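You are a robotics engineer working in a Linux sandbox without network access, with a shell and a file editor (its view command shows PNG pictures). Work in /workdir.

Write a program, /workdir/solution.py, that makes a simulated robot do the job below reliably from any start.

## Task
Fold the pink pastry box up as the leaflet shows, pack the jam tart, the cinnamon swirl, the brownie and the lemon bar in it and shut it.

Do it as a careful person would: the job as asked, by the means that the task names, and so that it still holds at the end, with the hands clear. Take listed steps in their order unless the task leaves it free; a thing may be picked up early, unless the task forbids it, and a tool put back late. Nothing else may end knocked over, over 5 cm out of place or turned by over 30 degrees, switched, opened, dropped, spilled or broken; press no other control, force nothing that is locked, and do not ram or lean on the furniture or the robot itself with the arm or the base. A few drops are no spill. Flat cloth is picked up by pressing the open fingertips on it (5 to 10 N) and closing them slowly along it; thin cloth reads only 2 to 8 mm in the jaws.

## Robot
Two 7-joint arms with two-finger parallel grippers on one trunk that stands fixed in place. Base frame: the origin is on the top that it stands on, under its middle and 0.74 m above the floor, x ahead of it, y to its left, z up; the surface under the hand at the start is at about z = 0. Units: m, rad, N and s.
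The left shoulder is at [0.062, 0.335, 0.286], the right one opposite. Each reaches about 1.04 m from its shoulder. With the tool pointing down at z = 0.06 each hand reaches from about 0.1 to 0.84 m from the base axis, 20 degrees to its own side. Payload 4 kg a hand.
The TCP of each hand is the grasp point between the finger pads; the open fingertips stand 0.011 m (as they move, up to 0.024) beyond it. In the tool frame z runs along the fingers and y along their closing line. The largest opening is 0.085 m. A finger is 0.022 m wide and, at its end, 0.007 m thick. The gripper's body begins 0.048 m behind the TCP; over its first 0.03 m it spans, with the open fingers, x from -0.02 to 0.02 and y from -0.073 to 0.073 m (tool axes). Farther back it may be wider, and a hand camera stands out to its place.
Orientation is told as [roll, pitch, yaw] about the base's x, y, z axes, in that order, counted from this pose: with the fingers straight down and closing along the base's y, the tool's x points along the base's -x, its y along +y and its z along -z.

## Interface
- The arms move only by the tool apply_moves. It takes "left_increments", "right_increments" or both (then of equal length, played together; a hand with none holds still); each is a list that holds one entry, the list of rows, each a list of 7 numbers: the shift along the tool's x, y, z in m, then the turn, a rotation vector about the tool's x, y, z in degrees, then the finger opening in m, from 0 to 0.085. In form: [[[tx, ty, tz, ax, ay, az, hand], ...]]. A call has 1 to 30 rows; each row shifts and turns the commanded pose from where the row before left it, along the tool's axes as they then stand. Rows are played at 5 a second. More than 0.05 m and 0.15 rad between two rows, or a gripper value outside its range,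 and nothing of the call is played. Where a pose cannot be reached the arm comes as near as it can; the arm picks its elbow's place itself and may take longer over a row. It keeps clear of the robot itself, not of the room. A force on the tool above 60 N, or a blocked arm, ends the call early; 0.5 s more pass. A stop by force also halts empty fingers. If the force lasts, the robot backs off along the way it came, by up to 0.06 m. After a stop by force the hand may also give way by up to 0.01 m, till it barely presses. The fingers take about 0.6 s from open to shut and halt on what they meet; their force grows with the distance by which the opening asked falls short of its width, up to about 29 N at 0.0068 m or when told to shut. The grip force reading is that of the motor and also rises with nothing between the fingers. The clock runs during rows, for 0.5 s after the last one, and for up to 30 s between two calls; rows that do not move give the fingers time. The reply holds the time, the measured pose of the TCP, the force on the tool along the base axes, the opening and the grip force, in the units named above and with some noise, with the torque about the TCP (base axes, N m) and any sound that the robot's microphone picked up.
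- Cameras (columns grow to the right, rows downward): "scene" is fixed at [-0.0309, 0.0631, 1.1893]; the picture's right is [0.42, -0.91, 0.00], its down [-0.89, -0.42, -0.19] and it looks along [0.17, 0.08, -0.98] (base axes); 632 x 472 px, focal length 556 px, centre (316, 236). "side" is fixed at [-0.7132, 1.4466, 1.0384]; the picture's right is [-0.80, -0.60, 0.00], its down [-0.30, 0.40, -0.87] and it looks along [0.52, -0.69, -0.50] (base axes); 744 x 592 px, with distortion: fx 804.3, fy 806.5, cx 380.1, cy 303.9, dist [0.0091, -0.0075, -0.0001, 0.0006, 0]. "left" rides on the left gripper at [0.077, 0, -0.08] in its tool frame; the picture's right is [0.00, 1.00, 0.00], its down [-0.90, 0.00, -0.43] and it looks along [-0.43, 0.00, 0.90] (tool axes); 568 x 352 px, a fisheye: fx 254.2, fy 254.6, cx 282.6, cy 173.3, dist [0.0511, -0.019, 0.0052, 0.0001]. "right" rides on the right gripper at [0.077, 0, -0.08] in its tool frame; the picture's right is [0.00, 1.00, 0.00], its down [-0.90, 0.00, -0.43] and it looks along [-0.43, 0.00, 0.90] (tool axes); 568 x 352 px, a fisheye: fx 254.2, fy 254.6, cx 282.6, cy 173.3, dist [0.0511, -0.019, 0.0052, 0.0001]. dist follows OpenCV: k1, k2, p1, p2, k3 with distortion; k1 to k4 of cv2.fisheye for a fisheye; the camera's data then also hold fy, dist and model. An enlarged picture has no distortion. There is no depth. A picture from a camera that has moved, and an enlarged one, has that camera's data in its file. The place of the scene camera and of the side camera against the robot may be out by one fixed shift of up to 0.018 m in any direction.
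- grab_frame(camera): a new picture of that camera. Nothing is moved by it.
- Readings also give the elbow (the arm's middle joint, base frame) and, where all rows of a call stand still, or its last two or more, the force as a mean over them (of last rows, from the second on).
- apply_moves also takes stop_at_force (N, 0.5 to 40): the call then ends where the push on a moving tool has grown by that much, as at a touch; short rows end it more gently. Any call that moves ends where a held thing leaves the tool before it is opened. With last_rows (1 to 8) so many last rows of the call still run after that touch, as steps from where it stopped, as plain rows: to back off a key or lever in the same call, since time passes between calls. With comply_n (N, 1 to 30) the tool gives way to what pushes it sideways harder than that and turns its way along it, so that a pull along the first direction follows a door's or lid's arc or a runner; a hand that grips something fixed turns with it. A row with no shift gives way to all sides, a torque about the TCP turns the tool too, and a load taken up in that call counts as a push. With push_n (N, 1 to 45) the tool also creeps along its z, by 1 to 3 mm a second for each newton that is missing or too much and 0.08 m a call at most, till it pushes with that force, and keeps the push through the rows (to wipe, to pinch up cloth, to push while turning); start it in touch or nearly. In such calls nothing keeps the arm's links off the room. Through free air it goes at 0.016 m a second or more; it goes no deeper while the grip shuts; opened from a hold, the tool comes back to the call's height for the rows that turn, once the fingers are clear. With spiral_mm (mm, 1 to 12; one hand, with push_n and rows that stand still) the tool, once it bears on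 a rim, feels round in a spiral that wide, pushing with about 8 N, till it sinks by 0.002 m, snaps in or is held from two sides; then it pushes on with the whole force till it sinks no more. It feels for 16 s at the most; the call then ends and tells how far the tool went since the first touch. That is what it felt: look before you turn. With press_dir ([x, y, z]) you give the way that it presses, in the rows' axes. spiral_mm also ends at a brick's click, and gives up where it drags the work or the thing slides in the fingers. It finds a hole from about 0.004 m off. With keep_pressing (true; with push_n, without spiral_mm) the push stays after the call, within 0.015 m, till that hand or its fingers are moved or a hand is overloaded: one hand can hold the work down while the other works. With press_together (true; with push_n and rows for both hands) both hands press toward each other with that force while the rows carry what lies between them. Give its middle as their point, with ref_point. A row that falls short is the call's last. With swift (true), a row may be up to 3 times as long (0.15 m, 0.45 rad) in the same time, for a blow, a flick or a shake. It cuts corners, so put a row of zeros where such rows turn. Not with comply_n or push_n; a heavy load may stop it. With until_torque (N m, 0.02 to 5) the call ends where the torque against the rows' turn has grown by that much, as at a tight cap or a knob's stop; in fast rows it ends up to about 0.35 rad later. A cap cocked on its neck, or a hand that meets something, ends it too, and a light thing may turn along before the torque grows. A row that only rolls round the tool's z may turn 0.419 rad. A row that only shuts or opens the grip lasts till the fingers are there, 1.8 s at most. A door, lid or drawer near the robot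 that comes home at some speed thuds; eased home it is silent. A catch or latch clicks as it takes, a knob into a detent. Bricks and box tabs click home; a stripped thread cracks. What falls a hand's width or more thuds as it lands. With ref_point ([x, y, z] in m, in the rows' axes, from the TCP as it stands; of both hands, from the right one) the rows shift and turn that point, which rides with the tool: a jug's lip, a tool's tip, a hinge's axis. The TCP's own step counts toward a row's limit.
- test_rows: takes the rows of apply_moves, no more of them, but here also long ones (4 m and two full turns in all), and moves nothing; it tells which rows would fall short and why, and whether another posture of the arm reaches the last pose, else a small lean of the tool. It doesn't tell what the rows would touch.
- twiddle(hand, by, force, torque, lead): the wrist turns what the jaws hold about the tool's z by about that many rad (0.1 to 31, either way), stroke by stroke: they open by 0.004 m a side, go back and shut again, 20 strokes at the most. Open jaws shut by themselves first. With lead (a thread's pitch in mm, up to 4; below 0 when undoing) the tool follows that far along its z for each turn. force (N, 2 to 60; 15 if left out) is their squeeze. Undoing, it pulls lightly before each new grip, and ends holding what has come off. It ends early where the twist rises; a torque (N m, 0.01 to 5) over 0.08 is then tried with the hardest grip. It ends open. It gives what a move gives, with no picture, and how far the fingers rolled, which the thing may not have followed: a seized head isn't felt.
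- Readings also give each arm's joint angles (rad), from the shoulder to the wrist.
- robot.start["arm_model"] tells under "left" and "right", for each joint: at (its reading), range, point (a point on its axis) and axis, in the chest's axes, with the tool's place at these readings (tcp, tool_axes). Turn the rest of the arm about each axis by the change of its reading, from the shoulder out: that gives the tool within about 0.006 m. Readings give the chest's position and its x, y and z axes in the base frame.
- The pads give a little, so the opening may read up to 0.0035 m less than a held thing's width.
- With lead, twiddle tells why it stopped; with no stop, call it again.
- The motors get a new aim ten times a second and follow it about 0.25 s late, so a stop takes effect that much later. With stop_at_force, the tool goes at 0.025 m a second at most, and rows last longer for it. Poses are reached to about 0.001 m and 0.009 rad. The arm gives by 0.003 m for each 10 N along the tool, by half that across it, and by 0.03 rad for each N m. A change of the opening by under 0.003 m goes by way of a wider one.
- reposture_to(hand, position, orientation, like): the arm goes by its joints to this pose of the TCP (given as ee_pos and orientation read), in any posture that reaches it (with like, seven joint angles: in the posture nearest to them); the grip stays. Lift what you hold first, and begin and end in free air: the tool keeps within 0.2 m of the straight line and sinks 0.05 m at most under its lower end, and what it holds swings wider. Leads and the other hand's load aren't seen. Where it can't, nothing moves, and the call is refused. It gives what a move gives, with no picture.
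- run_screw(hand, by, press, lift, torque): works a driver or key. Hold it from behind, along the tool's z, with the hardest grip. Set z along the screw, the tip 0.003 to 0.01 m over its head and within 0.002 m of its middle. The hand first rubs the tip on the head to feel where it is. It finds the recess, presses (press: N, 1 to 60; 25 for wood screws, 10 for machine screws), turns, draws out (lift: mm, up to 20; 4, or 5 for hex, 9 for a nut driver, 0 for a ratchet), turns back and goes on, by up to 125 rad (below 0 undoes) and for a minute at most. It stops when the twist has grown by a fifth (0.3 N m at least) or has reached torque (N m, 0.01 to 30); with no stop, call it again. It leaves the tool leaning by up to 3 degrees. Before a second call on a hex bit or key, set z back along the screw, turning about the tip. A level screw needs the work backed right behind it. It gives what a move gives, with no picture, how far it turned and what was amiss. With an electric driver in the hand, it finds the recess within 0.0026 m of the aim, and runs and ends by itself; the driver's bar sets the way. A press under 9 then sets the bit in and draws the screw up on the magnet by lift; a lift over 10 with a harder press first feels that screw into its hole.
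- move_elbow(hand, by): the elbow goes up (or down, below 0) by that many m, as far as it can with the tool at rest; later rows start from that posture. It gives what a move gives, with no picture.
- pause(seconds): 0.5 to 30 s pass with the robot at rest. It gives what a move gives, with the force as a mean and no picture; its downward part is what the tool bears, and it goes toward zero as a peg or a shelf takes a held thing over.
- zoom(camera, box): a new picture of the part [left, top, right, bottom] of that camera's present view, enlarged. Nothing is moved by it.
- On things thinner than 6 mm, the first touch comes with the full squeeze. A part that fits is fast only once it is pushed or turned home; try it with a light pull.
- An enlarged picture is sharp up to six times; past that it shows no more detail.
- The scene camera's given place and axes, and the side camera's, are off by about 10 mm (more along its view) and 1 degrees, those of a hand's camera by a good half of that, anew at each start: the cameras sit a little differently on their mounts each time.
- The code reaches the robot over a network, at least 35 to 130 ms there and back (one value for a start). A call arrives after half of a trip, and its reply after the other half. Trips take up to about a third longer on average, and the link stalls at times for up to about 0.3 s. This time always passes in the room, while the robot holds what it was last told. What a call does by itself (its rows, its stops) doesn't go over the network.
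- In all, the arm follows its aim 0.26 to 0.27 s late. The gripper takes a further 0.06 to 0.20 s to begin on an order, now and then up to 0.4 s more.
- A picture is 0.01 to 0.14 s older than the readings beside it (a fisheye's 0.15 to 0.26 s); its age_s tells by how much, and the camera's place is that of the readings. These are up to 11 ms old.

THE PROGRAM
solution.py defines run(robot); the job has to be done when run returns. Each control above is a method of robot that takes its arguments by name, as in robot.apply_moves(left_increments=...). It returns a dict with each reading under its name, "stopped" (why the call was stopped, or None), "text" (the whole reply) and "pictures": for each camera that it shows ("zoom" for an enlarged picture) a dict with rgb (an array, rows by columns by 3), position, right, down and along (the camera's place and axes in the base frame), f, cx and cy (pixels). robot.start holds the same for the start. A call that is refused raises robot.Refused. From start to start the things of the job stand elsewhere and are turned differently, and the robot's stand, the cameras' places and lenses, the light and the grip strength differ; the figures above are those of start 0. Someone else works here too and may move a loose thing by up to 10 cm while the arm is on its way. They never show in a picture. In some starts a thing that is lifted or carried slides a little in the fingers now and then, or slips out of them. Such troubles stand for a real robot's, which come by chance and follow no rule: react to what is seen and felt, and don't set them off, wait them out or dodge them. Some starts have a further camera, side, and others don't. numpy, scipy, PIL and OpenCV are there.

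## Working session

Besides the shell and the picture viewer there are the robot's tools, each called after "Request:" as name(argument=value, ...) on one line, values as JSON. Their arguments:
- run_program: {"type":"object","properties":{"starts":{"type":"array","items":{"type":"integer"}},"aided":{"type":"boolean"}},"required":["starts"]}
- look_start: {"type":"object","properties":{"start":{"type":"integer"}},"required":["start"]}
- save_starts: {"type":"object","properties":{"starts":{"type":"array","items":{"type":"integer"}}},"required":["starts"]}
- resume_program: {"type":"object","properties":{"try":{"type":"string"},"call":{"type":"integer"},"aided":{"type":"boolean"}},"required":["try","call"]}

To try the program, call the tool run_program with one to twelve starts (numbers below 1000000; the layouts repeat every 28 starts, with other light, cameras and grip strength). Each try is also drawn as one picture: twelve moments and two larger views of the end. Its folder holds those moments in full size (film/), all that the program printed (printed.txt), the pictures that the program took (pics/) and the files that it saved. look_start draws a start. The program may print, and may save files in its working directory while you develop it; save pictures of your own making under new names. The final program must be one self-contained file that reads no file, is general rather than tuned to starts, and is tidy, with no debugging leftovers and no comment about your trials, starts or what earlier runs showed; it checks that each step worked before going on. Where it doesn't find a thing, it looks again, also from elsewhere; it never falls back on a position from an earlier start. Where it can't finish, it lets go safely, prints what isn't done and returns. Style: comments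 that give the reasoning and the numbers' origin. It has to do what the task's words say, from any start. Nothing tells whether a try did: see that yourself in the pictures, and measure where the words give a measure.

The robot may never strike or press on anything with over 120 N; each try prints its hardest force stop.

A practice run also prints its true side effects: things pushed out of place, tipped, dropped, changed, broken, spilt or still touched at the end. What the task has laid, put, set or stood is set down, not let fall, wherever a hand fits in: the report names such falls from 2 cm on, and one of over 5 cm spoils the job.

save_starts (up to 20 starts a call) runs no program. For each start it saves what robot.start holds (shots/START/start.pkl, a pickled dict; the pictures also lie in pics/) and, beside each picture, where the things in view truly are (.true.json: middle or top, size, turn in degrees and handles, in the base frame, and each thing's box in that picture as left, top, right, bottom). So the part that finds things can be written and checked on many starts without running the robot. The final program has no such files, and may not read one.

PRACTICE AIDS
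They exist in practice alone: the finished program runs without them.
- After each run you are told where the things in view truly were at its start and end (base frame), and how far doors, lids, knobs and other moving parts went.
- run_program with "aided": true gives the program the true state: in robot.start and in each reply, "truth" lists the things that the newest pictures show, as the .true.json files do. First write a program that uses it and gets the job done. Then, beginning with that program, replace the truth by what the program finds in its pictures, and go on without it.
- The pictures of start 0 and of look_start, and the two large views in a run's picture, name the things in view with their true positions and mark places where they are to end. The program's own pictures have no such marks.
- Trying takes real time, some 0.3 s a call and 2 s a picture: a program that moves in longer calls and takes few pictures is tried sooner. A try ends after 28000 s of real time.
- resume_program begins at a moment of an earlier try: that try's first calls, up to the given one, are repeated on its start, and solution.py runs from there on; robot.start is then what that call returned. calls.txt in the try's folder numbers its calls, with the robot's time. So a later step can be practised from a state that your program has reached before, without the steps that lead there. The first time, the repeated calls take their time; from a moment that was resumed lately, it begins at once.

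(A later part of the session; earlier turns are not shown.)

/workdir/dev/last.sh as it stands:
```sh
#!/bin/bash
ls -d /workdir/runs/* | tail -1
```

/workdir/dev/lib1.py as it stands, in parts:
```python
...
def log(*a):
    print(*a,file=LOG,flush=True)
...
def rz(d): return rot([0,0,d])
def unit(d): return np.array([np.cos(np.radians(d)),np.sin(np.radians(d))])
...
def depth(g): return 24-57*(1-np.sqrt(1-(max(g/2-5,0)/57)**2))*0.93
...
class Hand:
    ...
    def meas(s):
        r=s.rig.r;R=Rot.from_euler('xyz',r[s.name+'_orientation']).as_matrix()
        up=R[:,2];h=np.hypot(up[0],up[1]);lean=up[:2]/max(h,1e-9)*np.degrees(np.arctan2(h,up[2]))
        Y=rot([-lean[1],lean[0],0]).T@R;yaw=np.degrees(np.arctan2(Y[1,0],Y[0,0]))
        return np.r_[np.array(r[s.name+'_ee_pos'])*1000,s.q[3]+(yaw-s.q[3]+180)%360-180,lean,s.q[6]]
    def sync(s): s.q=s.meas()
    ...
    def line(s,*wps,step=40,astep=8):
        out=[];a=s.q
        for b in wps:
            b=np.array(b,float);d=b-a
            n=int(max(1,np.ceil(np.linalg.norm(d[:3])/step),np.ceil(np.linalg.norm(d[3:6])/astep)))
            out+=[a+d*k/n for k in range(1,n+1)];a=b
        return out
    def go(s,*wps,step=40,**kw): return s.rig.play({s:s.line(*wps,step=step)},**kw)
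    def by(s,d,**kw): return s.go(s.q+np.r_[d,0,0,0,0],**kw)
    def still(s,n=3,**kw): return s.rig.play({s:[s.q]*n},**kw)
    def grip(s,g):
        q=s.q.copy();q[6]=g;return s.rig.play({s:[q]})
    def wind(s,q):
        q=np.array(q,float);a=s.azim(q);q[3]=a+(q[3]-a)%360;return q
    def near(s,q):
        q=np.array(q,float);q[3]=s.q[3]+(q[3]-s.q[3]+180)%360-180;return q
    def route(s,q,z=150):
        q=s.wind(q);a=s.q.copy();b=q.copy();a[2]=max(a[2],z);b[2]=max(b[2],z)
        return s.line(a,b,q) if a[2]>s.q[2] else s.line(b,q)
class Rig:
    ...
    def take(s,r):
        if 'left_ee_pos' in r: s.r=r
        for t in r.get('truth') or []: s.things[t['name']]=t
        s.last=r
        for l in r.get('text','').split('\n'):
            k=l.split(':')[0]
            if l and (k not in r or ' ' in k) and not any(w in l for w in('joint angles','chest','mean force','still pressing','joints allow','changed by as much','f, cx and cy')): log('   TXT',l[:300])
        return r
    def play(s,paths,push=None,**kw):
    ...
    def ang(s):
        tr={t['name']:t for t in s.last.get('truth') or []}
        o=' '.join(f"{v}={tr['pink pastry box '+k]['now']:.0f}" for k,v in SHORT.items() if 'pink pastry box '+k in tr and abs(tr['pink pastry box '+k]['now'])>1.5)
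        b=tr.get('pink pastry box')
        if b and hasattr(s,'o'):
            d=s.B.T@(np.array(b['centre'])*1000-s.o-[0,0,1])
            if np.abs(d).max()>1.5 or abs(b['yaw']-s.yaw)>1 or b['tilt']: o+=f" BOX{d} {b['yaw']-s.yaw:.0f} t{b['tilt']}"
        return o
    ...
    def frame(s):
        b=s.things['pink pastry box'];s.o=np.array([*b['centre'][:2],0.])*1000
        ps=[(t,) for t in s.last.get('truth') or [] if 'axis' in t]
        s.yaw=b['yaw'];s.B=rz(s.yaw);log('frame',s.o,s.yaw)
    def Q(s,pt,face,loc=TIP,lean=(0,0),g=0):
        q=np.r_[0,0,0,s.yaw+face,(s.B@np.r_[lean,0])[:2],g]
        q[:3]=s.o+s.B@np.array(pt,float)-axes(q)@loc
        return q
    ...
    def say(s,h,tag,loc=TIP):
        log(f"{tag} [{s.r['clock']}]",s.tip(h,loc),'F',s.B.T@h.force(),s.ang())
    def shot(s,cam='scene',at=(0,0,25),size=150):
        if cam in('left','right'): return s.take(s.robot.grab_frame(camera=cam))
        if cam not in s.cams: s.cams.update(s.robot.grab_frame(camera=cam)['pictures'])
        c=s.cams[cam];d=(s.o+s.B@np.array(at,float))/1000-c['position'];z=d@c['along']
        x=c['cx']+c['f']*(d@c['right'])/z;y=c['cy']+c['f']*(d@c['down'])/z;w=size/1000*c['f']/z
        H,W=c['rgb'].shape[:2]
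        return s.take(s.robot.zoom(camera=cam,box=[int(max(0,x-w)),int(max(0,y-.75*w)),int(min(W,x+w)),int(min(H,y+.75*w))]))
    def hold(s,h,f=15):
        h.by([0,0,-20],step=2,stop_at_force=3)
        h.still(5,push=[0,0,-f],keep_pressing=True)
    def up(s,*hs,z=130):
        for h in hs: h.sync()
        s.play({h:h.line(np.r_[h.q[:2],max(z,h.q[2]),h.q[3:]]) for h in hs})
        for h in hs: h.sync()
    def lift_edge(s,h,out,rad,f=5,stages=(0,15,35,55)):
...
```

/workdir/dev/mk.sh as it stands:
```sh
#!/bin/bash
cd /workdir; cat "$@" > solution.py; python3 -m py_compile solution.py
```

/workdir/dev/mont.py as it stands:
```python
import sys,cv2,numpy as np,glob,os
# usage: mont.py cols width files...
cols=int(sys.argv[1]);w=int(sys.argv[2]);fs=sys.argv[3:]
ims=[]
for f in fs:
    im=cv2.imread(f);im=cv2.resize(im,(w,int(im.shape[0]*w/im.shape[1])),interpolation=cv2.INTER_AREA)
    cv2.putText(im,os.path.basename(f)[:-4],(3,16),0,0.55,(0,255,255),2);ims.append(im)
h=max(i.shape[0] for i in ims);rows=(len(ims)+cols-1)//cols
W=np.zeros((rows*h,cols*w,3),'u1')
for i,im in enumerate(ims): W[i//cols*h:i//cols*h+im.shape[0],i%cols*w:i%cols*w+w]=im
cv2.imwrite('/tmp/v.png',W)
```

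View /tmp/v.png

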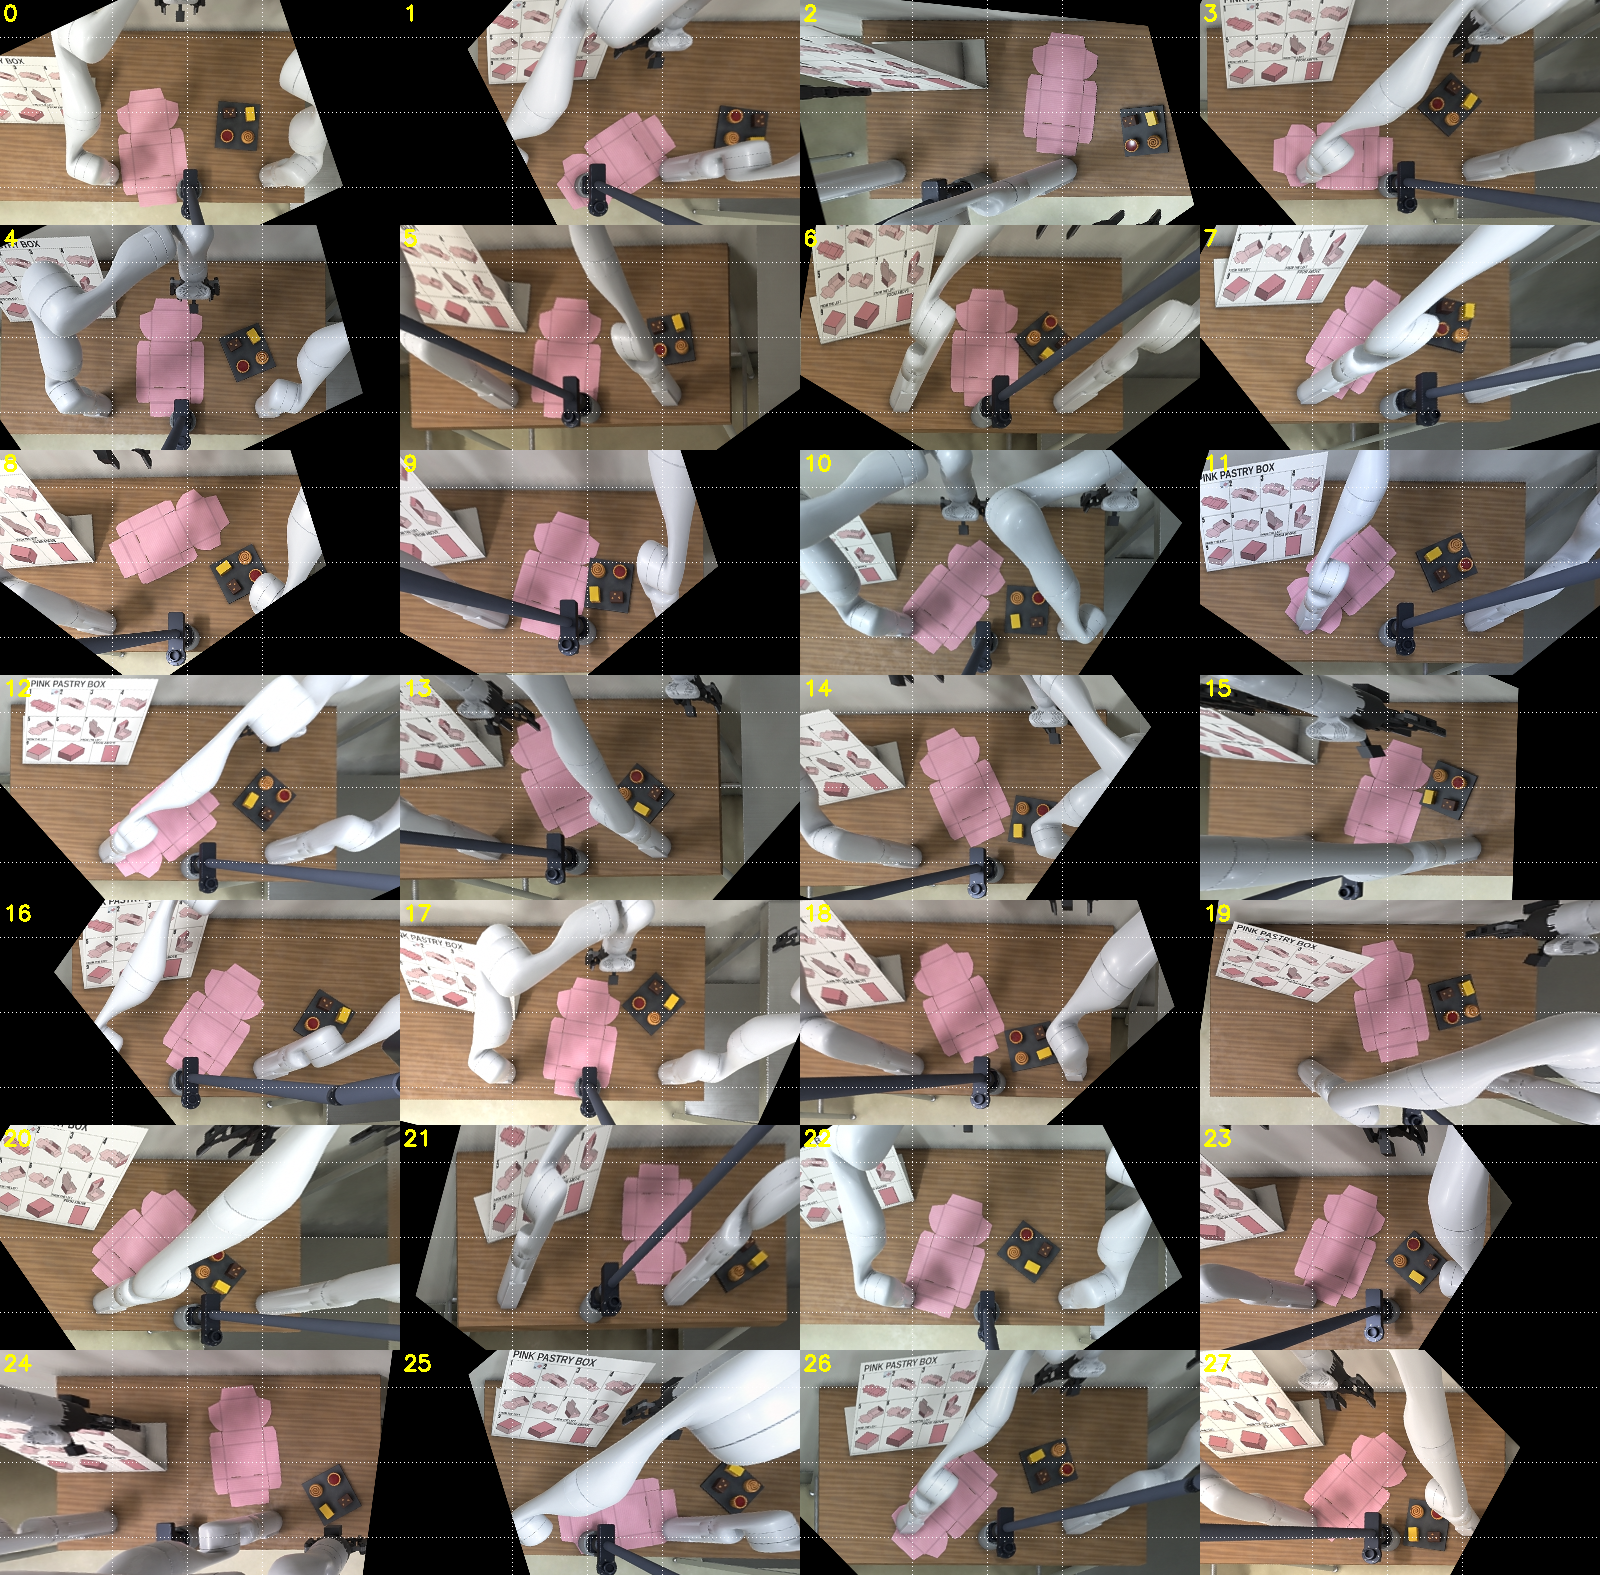

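```bash
cd /workdir && cat >> dev/lib1.py <<'EOF'
def carry(r,h,sg,x,y,yaw,v=0,face=None):
    a=np.radians(r.a('Rs' if sg>0 else 'Ls') or 85)
    u=sg*(81+35*np.cos(a))
    q=r.Q((u,v,40),face if face is not None else 90,(0,0,0),g=40)
    q=h.wind(q);b=q.copy();b[2]=110;h.rig.play({h:h.route(b)});h.sync();h.q[6]=40
    h.go(q);q[:2]=r.Q((sg*81.5,v,40),0,(0,0,0))[:2];q[6]=0
    h.go(q);h.grip(0);r.say(h,'grip',(0,0,0));log(r.r[h.name+'_gripper_width'])
    o0=r.o.copy();d=yaw-r.yaw;p=q[:3]-o0;path=[]
    n=int(max(np.linalg.norm([x-o0[0],y-o0[1]])/15,abs(d)/4,3))
    for t in np.linspace(0,1,n+1)[1:]:
        o=o0+t*(np.array([x,y,0])-o0);w=q.copy();w[:3]=o+rz(d*t)@p;w[3]+=d*t;path.append(w)
    r.play({h:path});r.say(h,'moved',(0,0,0));h.grip(40);r.up(h);r.frame()
EOF
cat > dev/e7.py <<'EOF'
def run(robot):
    r=Rig(robot);r.frame();L,R=r.L,r.R
    log(r.ang(),L.q,R.q)
    carry(r,L,-1,320,110,-105)
    H,W=L,R
    r.play({H:H.route(r.Q((0,48,8),-90,lean=(0,12)))});r.play({W:W.route(r.Q((0,-188,5),90,LE))})
    r.hold(H)
    r.lift_edge(W,-90,55)
    T=lambda v,z:W.near(r.Q((0,v,z),90,LE))
    W.sync();W.go(T(-186,45),step=15);W.sync();W.go(T(-186,5),step=15);r.say(W,'rel',LE)
    for v,z in[(-170,6),(-155,30),(-135,52),(-110,66),(-85,74),(-60,78),(-45,75)]:
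        W.go(T(v,z),step=8);r.say(W,'up',LE)
    r.take(robot.pause(seconds=10));r.shot('side')
    W.go(T(-80,78),T(-125,78),step=12);r.say(W,'rel',LE)
    r.up(W)
    r.shot('side')
EOF
dev/mk.sh dev/lib1.py dev/e7.py
```

```text
(no output)
```

Request:
resume_program(try="016_start4", call=69, aided=true)

```text
start 4: the program ran to its end; ended at 280 s after 34 calls; force stops 0; side effects: pastry box is still touched; picture: runs/018_start4/film.png
truly, at the start (base frame, m): pink pastry box middle [0.197, 0.054, 0.001], turned -91.0 degrees; jam tart middle [0.215, -0.234, 0.017], turned -68.0 degrees; pink pastry box inside top [0.198, 0.054, 0.002], turned -91.0 degrees; cinnamon swirl middle [0.25, -0.31, 0.017], turned -28.0 degrees; brownie middle [0.302, -0.2, 0.017], turned -60.0 degrees; lemon bar middle [0.336, -0.276, 0.017], turned -148.0 degrees; pink pastry box right lid wing middle [0.384, -0.047, 0.001], turned to 0.0 degrees (shut 90.0, open 0.0); pink pastry box right back ear middle [0.289, -0.055, 0.001], turned to 0.0 degrees (shut 90.0, open 0.0); pink pastry box lid middle [0.382, 0.051, 0.001], turned to 0.0 degrees (shut 90.0, open 0.0); pink pastry box back wall middle [0.291, 0.053, 0.001], turned to -0.0 degrees (shut 90.0, open 0.0); pink pastry box lid flap middle [0.468, 0.05, 0.001], turned to 0.0 degrees (shut 90.0, open 0.0); pink pastry box right side middle [0.196, -0.054, 0.001], turned to -0.0 degrees (shut 90.0, open 0.0); pink pastry box left lid wing middle [0.386, 0.15, 0.001], turned to 0.0 degrees (shut 90.0, open 0.0); serving slate middle [0.275, -0.254, 0.004], turned -68.0 degrees; pink pastry box left back ear middle [0.292, 0.16, 0.001], turned to 0.0 degrees (shut 90.0, open 0.0); pink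 pastry box right front ear middle [0.102, -0.053, 0.001], turned to -0.0 degrees (shut 90.0, open 0.0)
truly, at the end (base frame, m): pink pastry box middle [0.322, 0.109, 0.001], turned -105.0 degrees; jam tart middle [0.215, -0.234, 0.017], turned -68.0 degrees; pink pastry box inside top [0.323, 0.108, 0.002], turned -105.0 degrees; cinnamon swirl middle [0.25, -0.31, 0.017], turned -28.0 degrees; brownie middle [0.302, -0.2, 0.017], turned -60.0 degrees; lemon bar middle [0.336, -0.276, 0.017], turned -148.0 degrees; pink pastry box back wall middle [0.413, 0.084, 0.001], turned to 0.2 degrees (shut 90.0, open 0.0); pink pastry box inner wall middle [0.212, 0.139, 0.067], turned to 5.1 degrees (shut 90.0, open 0.0); pink pastry box left back ear middle [0.435, 0.167, 0.027], turned to -1.1 degrees (shut 90.0, open 0.0); pink pastry box right back ear middle [0.388, -0.002, 0.027], turned to -8.5 degrees (shut 90.0, open 0.0); pink pastry box wall top middle [0.217, 0.138, 0.038], turned to 34.6 degrees (shut 90.0, open 0.0); pink pastry box right side middle [0.299, 0.027, 0.028], turned to 81.8 degrees (shut 90.0, open 0.0); pink pastry box left side middle [0.345, 0.192, 0.028], turned to 79.6 degrees (shut 90.0, open 0.0); pink pastry box front wall middle [0.237, 0.132, 0.018], turned to 39.9 degrees (shut 90.0, open 0.0); pink pastry box right front ear middle [0.242, 0.073, 0.032], turned to 85.3 degrees (shut 90.0, open 0.0); pink pastry box left front ear middle [0.273, 0.181, 0.033], turned to 86.4 degrees (shut 90.0, open 0.0)
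truly, parts that move: pink pastry box right lid wing turns from 90 (shut) to 0 (open) degrees: 0 at the start, 0 to 0.1 on the way, 0.1 at the end; pink pastry box right back ear turns from 90 (shut) to 0 (open) degrees: 0 at the start, -8.6 to 0 on the way, -8.5 at the end; pink pastry box lid turns from 90 (shut) to 0 (open) degrees: 0 at the start, -0.1 to 0.1 on the way, -0.1 at the end; pink pastry box back wall turns from 90 (shut) to 0 (open) degrees: -0 at the start, -0.3 to 0.2 on the way, 0.2 at the end; pink pastry box lid flap turns from 90 (shut) to 0 (open) degrees: 0 at the start, 0 to 0 on the way, 0 at the end; pink pastry box right side turns from 90 (shut) to 0 (open) degrees: -0 at the start, -0 to 82.1 on the way, 81.8 at the end; pink pastry box left lid wing turns from 90 (shut) to 0 (open) degrees: 0 at the start, 0 to 0.1 on the way, 0.1 at the end; pink pastry box left back ear turns from 90 (shut) to 0 (open) degrees: 0 at the start, -1.2 to 0 on the way, -1.1 at the end
```

```bash
cd /workdir && d=$(dev/last.sh); cat $d/log.txt; python3 dev/mont.py 2 600 $d/pics/*zoom.png; tail -4 $d/calls.txt
```

```text
frame [296.  31.   0.] -89.0
Ls=77 Rs=82 Lfe=87 Rfe=85 Rbe=-9 [240.8 230.1 174.4 271.2   0.5   0.    0. ] [ 343.6 -169.1  166.4   91.1    0.2    0.3    0. ]
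grip [219.8] [-81.3   0.3  40. ] F [0.3 0.1 0.1] Ls=90 Rs=82 Lfe=87 Rfe=85 Rbe=-9
0.0021
moved [221.6] [-156.3   47.    40.2] F [-0.9  1.   0.2] Ls=90 Rs=82 Lfe=87 Rfe=85 BOX[-78.6  24.4   0. ] -16 t0
frame [319. 110.   0.] -105.0
edge [246.0] [  -0.7 -176.5    0.1] F [ 0.2 -0.  -0.5] Ls=80 Rs=82 Rfe=85 Rbe=-9 BOX[0.4 2.2 0. ] 0 t0
  arc [249.5] [  -0.7 -174.    14.5] F [-0.4 -4.3  0.6] Ls=80 Rs=82 Lfe=86 Rfe=85 F=4 T=5 I=4 Rbe=-8 BOX[0.2 3.2 0. ] 0 t0
  arc [252.5] [  -0.6 -166.9   33.1] F [-0.5 -5.   1.6] Ls=80 Rs=82 Lfe=86 Rfe=85 F=4 T=15 I=14 Rbe=-8 BOX[0.2 3.2 0. ] 0 t0
  arc [255.5] [  -1.  -148.8   43.8] F [ 0.4 -3.1  2. ] Ls=80 Rs=82 Lfe=86 Rfe=85 T=42 I=17 Rbe=-8 BOX[0.2 3.2 0. ] 0 t0
rel [257.8] [   0.4 -185.6    6.5] F [ 0.5  0.8 -0.7] Ls=80 Rs=82 Lfe=86 Rfe=85 T=17 I=4 Rbe=-8 BOX[0.2 3.2 0. ] 0 t0
up [259.0] [   0.1 -171.6    7. ] F [ 0.1 -3.6  0.3] Ls=80 Rs=82 Lfe=86 Rfe=85 T=17 I=4 Rbe=-8 BOX[0.2 3.2 0. ] 0 t0
up [260.3] [   0.4 -154.1   32.3] F [-0.5 -2.3  1.9] Ls=80 Rs=82 Lfe=86 Rfe=85 T=38 I=14 Rbe=-8 BOX[0.2 3.2 0. ] 0 t0
up [261.7] [   1.9 -134.8   52.9] F [ 0.6 -2.5  0.5] Ls=80 Rs=82 Lfe=86 Rfe=85 F=13 T=44 I=16 Rbe=-8 BOX[0.2 3.2 0. ] 0 t0
up [263.1] [   0.5 -110.4   67.6] F [ 0.2 -2.1  0.6] Ls=80 Rs=82 Lfe=86 Rfe=85 F=26 T=53 I=16 Rbe=-8 BOX[0.2 3.2 0. ] 0 t0
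up [264.4] [  0.2 -84.6  75.9] F [ 1.3 -1.8  1.5] Ls=80 Rs=82 Lfe=86 Rfe=85 F=43 T=62 I=15 Rbe=-8 BOX[0.2 3.2 0. ] 0 t0
up [265.8] [ -0.3 -60.   79.4] F [ 0.8 -0.3  0.9] Ls=80 Rs=82 Lfe=86 Rfe=85 F=61 T=61 I=14 Rbe=-8 BOX[0.2 3.2 0. ] 0 t0
up [266.7] [ -0.  -44.7  76.6] F [-0.6 -0.2  1.6] Ls=80 Rs=82 Lfe=86 Rfe=86 F=73 T=62 I=14 Rbe=-8 BOX[0.2 3.2 0. ] 0 t0
rel [279.4] [   0.7 -125.3   79.7] F [-0.3 -1.   0. ] Ls=80 Rs=82 Lfe=86 Rfe=85 F=40 T=35 I=5 Rbe=-8 BOX[0.2 3.2 0. ] 0 t0
100 277.4 s zoom
101 279.4 s apply_moves
102 280.1 s apply_moves
103 280.1 s zoom
```

View /tmp/v.png

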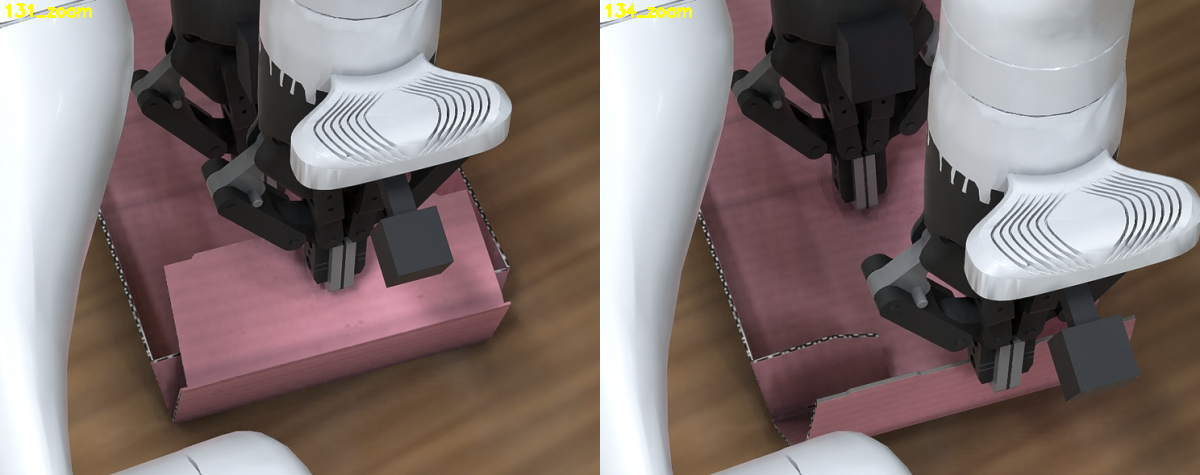

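```bash
cd /workdir && cat > dev/e8.py <<'EOF'
def run(robot):
    r=Rig(robot);r.frame();L,R=r.L,r.R
    log(r.ang(),L.q,R.q)
    H,W=L,R
    H.still(3,push=[0,0,-15],keep_pressing=True)
    def S(vi,vo,z):
        g=vi-vo;return W.wind(r.Q((0,(vi+vo)/2,z),180,(0,0,depth(g)),g=g))
    q=S(-135,-195,110);W.go(q);W.sync();W.go(S(-135,-195,65))
    for p in [(-92,-152,76),(-52,-112,77),(-36,-100,68),(-34,-98,52),(-34,-98,44),(-34,-70,44),(-36,-69,28),(-42,-69,16),(-54,-69,14),(-60,-68,14),(-64,-64,14)]:
        W.go(S(*p),step=6,stop_at_force=25);r.say(W,f'{p}',(0,0,depth(W.q[6])));log(r.r['right_gripper_width'],r.r['right_gripper_force'])
    r.shot('side')
    W.grip(40);r.say(W,'open');r.up(W);r.up(H)
    r.play({R:R.route(r.Q((200,0,150),180)),L:L.route(r.Q((-150,120,150),-90))})
    r.shot('side');r.shot('scene');r.say(W,'end')
EOF
dev/mk.sh dev/lib1.py dev/e8.py; cat > dev/show.sh <<'EOF'
#!/bin/bash
cd /workdir; d=$(dev/last.sh); cut -c1-220 $d/log.txt; tail -5 $d/printed.txt; ls $d/pics/*zoom.png >/dev/null 2>&1 && python3 dev/mont.py ${1:-3} ${2:-500} $d/pics/*zoom.png; tail -${3:-2} $d/calls.txt
EOF
chmod +x dev/show.sh
```

```text
(no output)
```

Request:
resume_program(try="018_start4", call=102, aided=true)

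```text
start 4: the program ran to its end; ended at 316 s after 24 calls; force stops 0; side effects: none; picture: runs/019_start4/film.png
truly, at the start (base frame, m): pink pastry box middle [0.197, 0.054, 0.001], turned -91.0 degrees; jam tart middle [0.215, -0.234, 0.017], turned -68.0 degrees; pink pastry box inside top [0.198, 0.054, 0.002], turned -91.0 degrees; cinnamon swirl middle [0.25, -0.31, 0.017], turned -28.0 degrees; brownie middle [0.302, -0.2, 0.017], turned -60.0 degrees; lemon bar middle [0.336, -0.276, 0.017], turned -148.0 degrees; pink pastry box right lid wing middle [0.384, -0.047, 0.001], turned to 0.0 degrees (shut 90.0, open 0.0); pink pastry box right back ear middle [0.289, -0.055, 0.001], turned to 0.0 degrees (shut 90.0, open 0.0); pink pastry box lid middle [0.382, 0.051, 0.001], turned to 0.0 degrees (shut 90.0, open 0.0); pink pastry box back wall middle [0.291, 0.053, 0.001], turned to -0.0 degrees (shut 90.0, open 0.0); pink pastry box lid flap middle [0.468, 0.05, 0.001], turned to 0.0 degrees (shut 90.0, open 0.0); pink pastry box right side middle [0.196, -0.054, 0.001], turned to -0.0 degrees (shut 90.0, open 0.0); pink pastry box left lid wing middle [0.386, 0.15, 0.001], turned to 0.0 degrees (shut 90.0, open 0.0); serving slate middle [0.275, -0.254, 0.004], turned -68.0 degrees; pink pastry box left back ear middle [0.292, 0.16, 0.001], turned to 0.0 degrees (shut 90.0, open 0.0); pink pastry box right front ear middle [0.102, -0.053, 0.001], turned to -0.0 degrees (shut 90.0, open 0.0)
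truly, at the end (base frame, m): pink pastry box middle [0.321, 0.108, 0.001], turned -105.0 degrees; jam tart middle [0.215, -0.234, 0.017], turned -68.0 degrees; pink pastry box inside top [0.322, 0.108, 0.002], turned -105.0 degrees; cinnamon swirl middle [0.25, -0.31, 0.017], turned -28.0 degrees; brownie middle [0.302, -0.2, 0.017], turned -60.0 degrees; lemon bar middle [0.336, -0.276, 0.017], turned -148.0 degrees; pink pastry box left back ear middle [0.433, 0.163, 0.028], turned to -1.1 degrees (shut 90.0, open 0.0); pink pastry box right side middle [0.299, 0.03, 0.028], turned to 88.8 degrees (shut 90.0, open 0.0); pink pastry box left lid wing middle [0.528, 0.153, 0.001], turned to 0.1 degrees (shut 90.0, open 0.0); pink pastry box left side middle [0.343, 0.187, 0.028], turned to 88.8 degrees (shut 90.0, open 0.0); pink pastry box right back ear middle [0.388, 0.001, 0.028], turned to -8.5 degrees (shut 90.0, open 0.0); pink pastry box right front ear middle [0.245, 0.075, 0.028], turned to 89.6 degrees (shut 90.0, open 0.0); pink pastry box back wall middle [0.412, 0.083, 0.001], turned to 0.1 degrees (shut 90.0, open 0.0); pink pastry box lid middle [0.499, 0.059, 0.001], turned to -0.1 degrees (shut 90.0, open 0.0); serving slate middle [0.275, -0.254, 0.004], turned -68.0 degrees; pink pastry box wall top middle [0.258, 0.125, 0.056], turned to 79.6 degrees (shut 90.0, open 0.0)
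truly, parts that move: pink pastry box right lid wing turns from 90 (shut) to 0 (open) degrees: 0 at the start, 0 to 0 on the way, 0 at the end; pink pastry box right back ear turns from 90 (shut) to 0 (open) degrees: 0 at the start, -8.6 to 0 on the way, -8.5 at the end; pink pastry box lid turns from 90 (shut) to 0 (open) degrees: 0 at the start, -0.1 to 0 on the way, -0.1 at the end; pink pastry box back wall turns from 90 (shut) to 0 (open) degrees: -0 at the start, -0 to 0.2 on the way, 0.1 at the end; pink pastry box lid flap turns from 90 (shut) to 0 (open) degrees: 0 at the start, 0 to 0 on the way, 0 at the end; pink pastry box right side turns from 90 (shut) to 0 (open) degrees: -0 at the start, -0 to 90 on the way, 88.8 at the end; pink pastry box left lid wing turns from 90 (shut) to 0 (open) degrees: 0 at the start, 0 to 0.1 on the way, 0.1 at the end; pink pastry box left back ear turns from 90 (shut) to 0 (open) degrees: 0 at the start, -1.2 to 0 on the way, -1.1 at the end
```

```bash
/workdir/dev/show.sh
```

```text
frame [321. 108.   0.] -105.0
Ls=80 Rs=82 Lfe=86 Rfe=85 F=38 T=36 I=5 Rbe=-8 [372.8  93.5  27.1 165.   11.2  -3.1   0. ] [186.6 144.5 130.6 344.9  -0.3  -0.3   0. ]
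(-92, -152, 76) [294.9] [  -0.5 -121.8   73.9] F [0.2 0.3 0.2] Ls=80 Rs=82 Lfe=86 Rfe=85 F=62 T=46 I=7 Rbe=-8
0.0599 0.1
(-52, -112, 77) [297.1] [ -0.2 -82.   74.2] F [ 0.3 -0.5  0. ] Ls=80 Rs=82 Lfe=94 Rfe=92 F=87 T=49 I=7 Rbe=-8
0.0599 0.0
(-36, -100, 68) [299.0] [ -0.6 -67.7  66. ] F [ 0.3 -1.2  2.5] Ls=83 Rs=84 Lfe=102 Rfe=99 F=91 T=58 I=14 Rbe=-8
0.0645 0.0
(-34, -98, 52) [300.2] [ -0.5 -64.7  51.5] F [-0.4  0.3  5.8] Ls=87 Rs=87 Lfe=100 Rfe=97 F=91 T=63 I=35 Rbe=-8
0.0654 1.7
(-34, -98, 44) [301.1] [ -0.8 -64.8  43.4] F [0.2 0.6 2. ] Ls=88 Rs=88 Lfe=93 Rfe=93 F=90 T=77 I=37 Rbe=-8
0.0654 0.3
(-34, -70, 44) [302.3] [  0.  -50.7  41.4] F [-0.9  0.4  0.8] Ls=89 Rs=89 Lfe=90 Rfe=90 F=89 T=85 I=31 Rbe=-8
0.0364 0.4
(-36, -69, 28) [303.5] [ -0.5 -51.5  26.4] F [-0.9 -0.1  2.6] Ls=90 Rs=90 Lfe=90 Rfe=90 F=90 T=100 I=36 Rbe=-8
0.0327 0.7
(-42, -69, 16) [305.3] [ -0.  -55.   13.4] F [-0.1 -0.4  2. ] Ls=90 Rs=90 Lfe=90 Rfe=90 F=90 T=101 I=52 Rbe=-8
0.0265 1.5
(-54, -69, 14) [306.2] [  0.  -58.9  13.2] F [ 0.9 -0.1  4.4] Ls=90 Rs=90 Lfe=90 Rfe=90 F=90 T=99 I=64 Rbe=-8
0.0188 11.3
(-60, -68, 14) [307.5] [ -0.  -61.7  13.6] F [ 1.9 -0.1  6.4] Ls=89 Rs=90 Lfe=90 Rfe=90 F=89 T=82 I=88 Rbe=-8
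0.0134 17.2
(-64, -64, 14) [308.8] [ -0.3 -64.8  13.9] F [ 1.6 -2.6  6.3] Ls=89 Rs=89 Lfe=90 Rfe=90 F=90 T=74 I=107 Rbe=-8
0.0064 18.8
open [311.0] [ -0.3 -64.7  14. ] F [ 0.1 -0.3 -0.2] Ls=89 Rs=89 Lfe=90 Rfe=90 F=90 T=79 I=100 Rbe=-8
end [315.6] [201.3   1.1 149.3] F [-0.   0.5  0.7] Ls=89 Rs=89 Rfe=90 T=80 Rbe=-8
125 315.7 s grab_frame
126 315.8 s zoom
```

View /tmp/v.png

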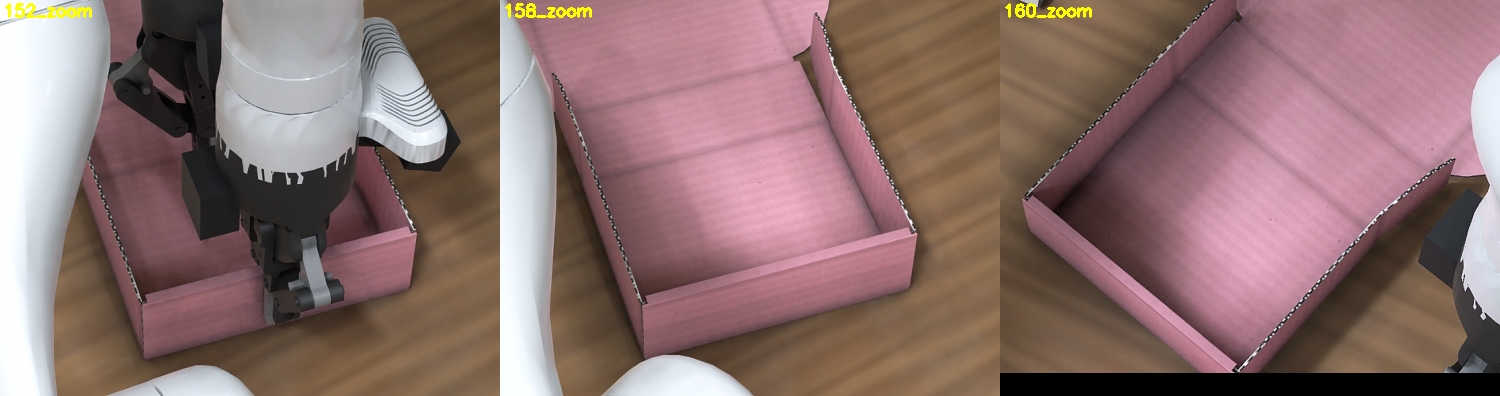

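```bash
cd /workdir && python3 - <<'EOF'
s=open('dev/lib1.py').read()
s=s.replace("        s.last=r\n","        s.last=r\n        for k in r:\n            if 'sound' in k or 'hear' in k: log('   SOUND',k,r[k])\n")
s+='''
def ear(r,sg,fb,W,top=145,dwell=10,rad=38,z=12,lean=12):
    hinge=np.array([sg*81,fb*64.5])
    def P(a,off=0):
        a=np.radians(a);d=np.array([-sg*np.sin(a),fb*np.cos(a)]);n=np.array([-sg*np.cos(a),-fb*np.sin(a)])
        p=hinge+d*rad-n*(1+off)
        return r.Q((*p,z),np.degrees(np.arctan2(n[1],n[0])),LE,lean=-n*lean)
    mid=W.wind(P(top/2))[3]
    def U(q):
        q[3]=mid+(q[3]-mid+180)%360-180;return q
    a=U(P(0,22));b=a.copy();b[2]=max(110,W.q[2])
    W.go(np.r_[W.q[:2],b[2],W.q[3:]],b);W.sync();W.go(a)
    for a0,a1 in((0,60),(60,110),(110,top)):
        r.play({W:[U(P(t)) for t in np.linspace(a0,a1,8)]});r.say(W,'ear',LE)
    r.take(r.robot.pause(seconds=dwell));r.say(W,'dwell',LE)
    r.play({W:[U(P(t)) for t in np.linspace(top,55,13)]});r.say(W,'rel',LE)
    r.up(W)
def flap(r,H,W,hinge,out,rad,hold,top=145,dwell=10,hlean=0):
    o=unit(out);f=out+180;hinge=np.array(hinge,float)
    T=lambda d,z:r.Q((*(hinge+o*d),z),f,LE)
    r.play({H:H.route(r.Q((*hold,25),out,lean=-o*hlean)),W:W.route(T(rad+7,20))});H.sync();W.sync()
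    r.play({H:H.line(H.near(r.Q((*hold,8),out,lean=-o*hlean))),W:W.line(W.near(T(rad+7,5)))})
    r.hold(H)
    r.lift_edge(W,out,rad)
    N=lambda d,z:W.near(T(d,z))
    W.sync();W.go(N(rad+6,rad*.85),step=15);W.sync();W.go(N(rad+6,5),step=15);r.say(W,'rel',LE)
    R=rad*.72;pts=[N(rad*.87,5),N(R*.9,R*.45)]+[N(R*np.cos(t)+np.sin(t),R*np.sin(t)-np.cos(t)+.85) for t in np.radians(np.linspace(50,top,9))]
    W.go(*pts,step=8);r.say(W,'fold',LE)
    r.take(r.robot.pause(seconds=dwell))
    W.go(N(-R*.6,R*.9),N(20,R),step=15);r.say(W,'rel',LE)
    r.up(H,W)
def carry2(r,h,x,y,yaw,u=0,face=0):
    q=h.wind(r.Q((u,-64.5,45),face,(0,0,0),g=40));b=q.copy();b[2]=110;r.play({h:h.route(b)});h.sync();h.q[6]=40
    h.go(q);h.grip(0);r.say(h,'grip',(0,0,0));log(r.r[h.name+'_gripper_width'])
    q=h.q.copy();o0=r.o.copy();d=yaw-r.yaw;p=q[:3]-o0;path=[]
    n=int(max(np.linalg.norm([x-o0[0],y-o0[1]])/15,abs(d)/4,3))
    for t in np.linspace(0,1,n+1)[1:]:
        o=o0+t*(np.array([x,y,0])-o0);w=q.copy();w[:3]=o+rz(d*t)@p;w[3]+=d*t;path.append(w)
    r.play({h:path});h.grip(40);r.up(h);r.frame()
'''
open('dev/lib1.py','w').write(s)
EOF
cat > dev/e9.py <<'EOF'
def run(robot):
    r=Rig(robot);r.frame();L,R=r.L,r.R
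    log(r.ang(),L.q,R.q,list(r.r))
    r.play({R:R.route(r.Q((0,-64,62),90))});R.by([0,0,-12],step=2,stop_at_force=3);r.say(R,'top')
    R.still(5,push=[0,0,-15]);r.say(R,'top');r.up(R);r.say(R,'top')
    carry2(r,R,240,70,-95,face=180)
    r.play({R:R.route(r.Q((130,100,110),180)),L:L.route(r.Q((-35,-25,8),45))});r.hold(L)
    ear(r,1,1,R,148,10,z=25,lean=0);r.up(L)
    r.play({L:L.route(r.Q((-130,100,110),0)),R:R.route(r.Q((35,-25,8),135))});r.hold(R)
    ear(r,-1,1,L,148,10,z=25,lean=0);r.up(R)
    flap(r,L,R,(77.6,200),0,45.4,(-55,200),150)
    flap(r,R,L,(-77.6,200),180,45.4,(52,150),150)
    flap(r,L,R,(0,248),90,46,(0,135),165,hlean=14)
    r.play({R:R.route(r.Q((200,150,150),180)),L:L.route(r.Q((-150,200,200),-90))})
    r.shot('side',(0,100,25),220);r.shot('scene',(0,100,25),220);r.say(R,'end')
EOF
dev/mk.sh dev/lib1.py dev/e9.py; tail -8 runs/019_start4/calls.txt
```

```text
119 309.0 s zoom
120 311.0 s apply_moves
121 312.3 s apply_moves
122 313.5 s apply_moves
123 315.6 s apply_moves
124 315.7 s zoom
125 315.7 s grab_frame
126 315.8 s zoom
```

Request:
resume_program(try="019_start4", call=123, aided=true)

```text
start 4: the program crashed; ended at 390 s after 30 calls; force stops 3, the hardest at 80 N; side effects: none; picture: runs/020_start4/film.png
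truly, at the start (base frame, m): pink pastry box middle [0.197, 0.054, 0.001], turned -91.0 degrees; jam tart middle [0.215, -0.234, 0.017], turned -68.0 degrees; pink pastry box inside top [0.198, 0.054, 0.002], turned -91.0 degrees; cinnamon swirl middle [0.25, -0.31, 0.017], turned -28.0 degrees; brownie middle [0.302, -0.2, 0.017], turned -60.0 degrees; lemon bar middle [0.336, -0.276, 0.017], turned -148.0 degrees; pink pastry box right lid wing middle [0.384, -0.047, 0.001], turned to 0.0 degrees (shut 90.0, open 0.0); pink pastry box right back ear middle [0.289, -0.055, 0.001], turned to 0.0 degrees (shut 90.0, open 0.0); pink pastry box lid middle [0.382, 0.051, 0.001], turned to 0.0 degrees (shut 90.0, open 0.0); pink pastry box back wall middle [0.291, 0.053, 0.001], turned to -0.0 degrees (shut 90.0, open 0.0); pink pastry box lid flap middle [0.468, 0.05, 0.001], turned to 0.0 degrees (shut 90.0, open 0.0); pink pastry box right side middle [0.196, -0.054, 0.001], turned to -0.0 degrees (shut 90.0, open 0.0); pink pastry box left lid wing middle [0.386, 0.15, 0.001], turned to 0.0 degrees (shut 90.0, open 0.0); serving slate middle [0.275, -0.254, 0.004], turned -68.0 degrees; pink pastry box left back ear middle [0.292, 0.16, 0.001], turned to 0.0 degrees (shut 90.0, open 0.0); pink pastry box right front ear middle [0.102, -0.053, 0.001], turned to -0.0 degrees (shut 90.0, open 0.0)
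truly, at the end (base frame, m): pink pastry box middle [0.239, 0.07, 0.001], turned -95.0 degrees; jam tart middle [0.215, -0.234, 0.017], turned -68.0 degrees; pink pastry box inside top [0.24, 0.07, 0.002], turned -95.0 degrees; cinnamon swirl middle [0.25, -0.31, 0.017], turned -28.0 degrees; brownie middle [0.302, -0.2, 0.017], turned -60.0 degrees; lemon bar middle [0.336, -0.276, 0.017], turned -148.0 degrees; pink pastry box left back ear middle [0.34, 0.143, 0.028], turned to -1.0 degrees (shut 90.0, open 0.0); pink pastry box left side middle [0.247, 0.151, 0.028], turned to 89.1 degrees (shut 90.0, open 0.0); pink pastry box right back ear middle [0.301, 0.011, 0.028], turned to 84.3 degrees (shut 90.0, open 0.0); pink pastry box back wall middle [0.333, 0.061, 0.001], turned to 0.0 degrees (shut 90.0, open 0.0); pink pastry box lid middle [0.423, 0.052, 0.001], turned to -0.0 degrees (shut 90.0, open 0.0); pink pastry box right lid wing middle [0.417, -0.046, 0.001], turned to 0.1 degrees (shut 90.0, open 0.0); pink pastry box left lid wing middle [0.436, 0.15, 0.001], turned to 0.1 degrees (shut 90.0, open 0.0); pink pastry box left front ear middle [0.18, 0.128, 0.028], turned to 89.6 degrees (shut 90.0, open 0.0); pink pastry box wall top middle [0.174, 0.076, 0.055], turned to 88.5 degrees (shut 90.0, open 0.0); pink pastry box right side middle [0.231, -0.011, 0.028], turned to 89.7 degrees (shut 90.0, open 0.0)
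truly, parts that move: pink pastry box right lid wing turns from 90 (shut) to 0 (open) degrees: 0 at the start, 0 to 0.1 on the way, 0.1 at the end; pink pastry box right back ear turns from 90 (shut) to 0 (open) degrees: 0 at the start, -8.5 to 141.4 on the way, 84.3 at the end; pink pastry box lid turns from 90 (shut) to 0 (open) degrees: 0 at the start, -0.1 to 0 on the way, -0 at the end; pink pastry box back wall turns from 90 (shut) to 0 (open) degrees: -0 at the start, -0 to 0.2 on the way, 0 at the end; pink pastry box lid flap turns from 90 (shut) to 0 (open) degrees: 0 at the start, 0 to 0 on the way, 0 at the end; pink pastry box right side turns from 90 (shut) to 0 (open) degrees: -0 at the start, -0 to 90 on the way, 89.7 at the end; pink pastry box left lid wing turns from 90 (shut) to 0 (open) degrees: 0 at the start, 0 to 0.1 on the way, 0.1 at the end; pink pastry box left back ear turns from 90 (shut) to 0 (open) degrees: 0 at the start, -1.1 to 0 on the way, -1 at the end
Traceback (most recent call last):
  File "solution.py", line 198, in run
    ear(r,-1,1,L,148,10,z=25,lean=0);r.up(R)
    ~~~^^^^^^^^^^^^^^^^^^^^^^^^^^^^^
  File "solution.py", line 163, in ear
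    r.play({W:[U(P(t)) for t in np.linspace(a0,a1,8)]});r.say(W,'ear',LE)
    ~~~~~~^^^^^^^^^^^^^^^^^^^^^^^^^^^^^^^^^^^^^^^^^^^^^
  File "solution.py", line 83, in play
    s.take(s.robot.apply_moves(**args,**kw))
           ~~~~~~~~~~~~~~~~~~~^^^^^^^^^^^^^
Refused: row 1 steps farther than a row can; nothing moved
```

```bash
/workdir/dev/show.sh 2 600 6 | sed 's/Ls=.. Rs=.. //; s/Lfe=90 //; s/Rfe=90 //; s/F=90 //'
```

```text
frame [321. 108.   0.] -105.0
T=81 Rbe=-8 [477.  220.1 173.2 165.3   0.1  -0.2   0. ] [270.3 -86.9 173.4  75.2   0.   -0.3   0. ] ['stopped', 'text', 'clock', 'left_ee_pos', 'left_orientation', 'left_force', 'left_ft_torque', 'left
   SOUND heard click, click
top [325.0] [ -1.3 -64.8  56.1] F [-0.4 -0.6  0.5] T=89 I=91 Rbe=-8
top [326.6] [ -1.4 -64.6  55.6] F [ 4.4 -0.2 13.3] T=89 I=91 Rbe=-8
top [327.5] [ -2.1 -62.9  98.7] F [ 0.4 -0.2 -0.5] T=89 I=91
grip [339.0] [ -0.4 -65.3  44.9] F [ 0.  -0.2  0. ] T=89 I=91 Rbe=-8
0.0066
frame [241.  70.   0.] -95.0
ear [357.1] [48.5 86.2 26.4] F [ 0.  -0.3  0.6] T=89 I=91 Rbe=58
ear [359.2] [44.5 53.5 25.8] F [0.3 0.9 0.2] T=89 I=91 Rbe=108
ear [361.4] [60.3 37.6 26.3] F [ 2.4 10.6  0.1] T=89 I=91 Rbe=141 BOX[ 1.2 -1.9  0. ] 0 t0
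dwell [371.9] [60.2 37.3 26.4] F [ 2.4  9.7 -0.5] T=89 I=91 Rbe=141 BOX[ 0.2 -2.   0. ] 0 t0
rel [375.1] [49.4 87.6 25.1] F [-0.1 -0.  -0.7] T=89 I=91 Rbe=84 BOX[ 0.2 -2.   0. ] 0 t0
   TXT stops so far: 1, the hardest at 80 N
   TXT stopped in row 21 (left hand): the force on the tool passed its limit at 80 N (the readings are from after the stop) (hand on the other arm); the commanded pose is now the measured one
   TXT stops so far: 1, the hardest at 80 N
   TXT stops so far: 1, the hardest at 80 N
   TXT stops so far: 2, the hardest at 80 N
   TXT stopped in row 16 (right hand): the force on the tool passed its limit at 60 N (the readings are from after the stop) (hand on the other arm); the commanded pose is now the measured one
   TXT left hand out of reach, approached as far as the arm can: row 6 (row 6: the arm would meet the other arm; short by 0.005 m and 0.07 rad)
   TXT stops so far: 3, the hardest at 80 N
   TXT stopped in row 7 (right hand): the force on the tool passed its limit at 60 N (the readings are from after the stop); the commanded pose is now the measured one
           ~~~~~~~~~~~~^^
Refused: row 1 steps farther than a row can; nothing moved
147 377.4 s apply_moves
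148 382.0 s apply_moves
149 382.7 s apply_moves
150 384.3 s apply_moves
151 388.0 s apply_moves
152 389.8 s apply_moves
```

View /tmp/v.png

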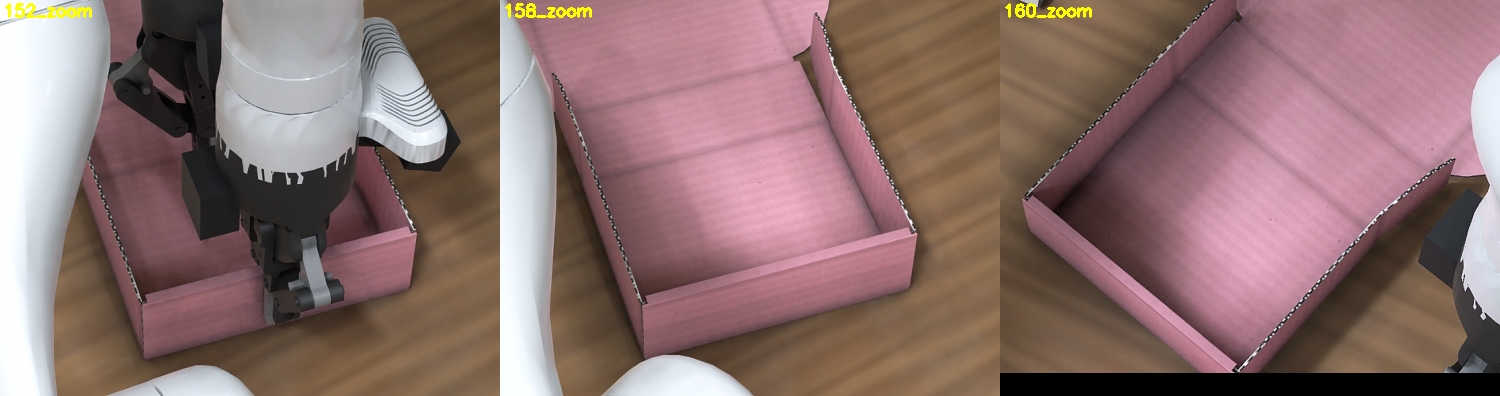

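```bash
cd /workdir
cat > dev/e10.py <<'EOF'
def run(robot):
    r=Rig(robot);r.frame();L,R=r.L,r.R
    c=r.cams['side'];p=np.array([330.,-150,120]);d=p-np.array(c['position'])*1000;az=np.degrees(np.arctan2(d[1],d[0]))
    L.go(L.wind([350,450,330,-90,0,0,85]))
    r.o=np.r_[p[:2],0];r.B=np.eye(3);out=[]
    el=np.degrees(np.arctan2(-d[2],np.hypot(d[0],d[1])))
    for k,g in((90,0),(0,0),(0,85),(180,40)):
        q=R.wind([*p,az+k,*(unit(az)*el),g]);R.go(q);R.still(3);m=R.meas()
        z=r.shot('side',(*(unit(az)*50),210),220);out.append(m.tolist())
    json.dump(out,open('poses.json','w'))
EOF
dev/mk.sh dev/lib1.py dev/e10.py
```

```text
(no output)
```

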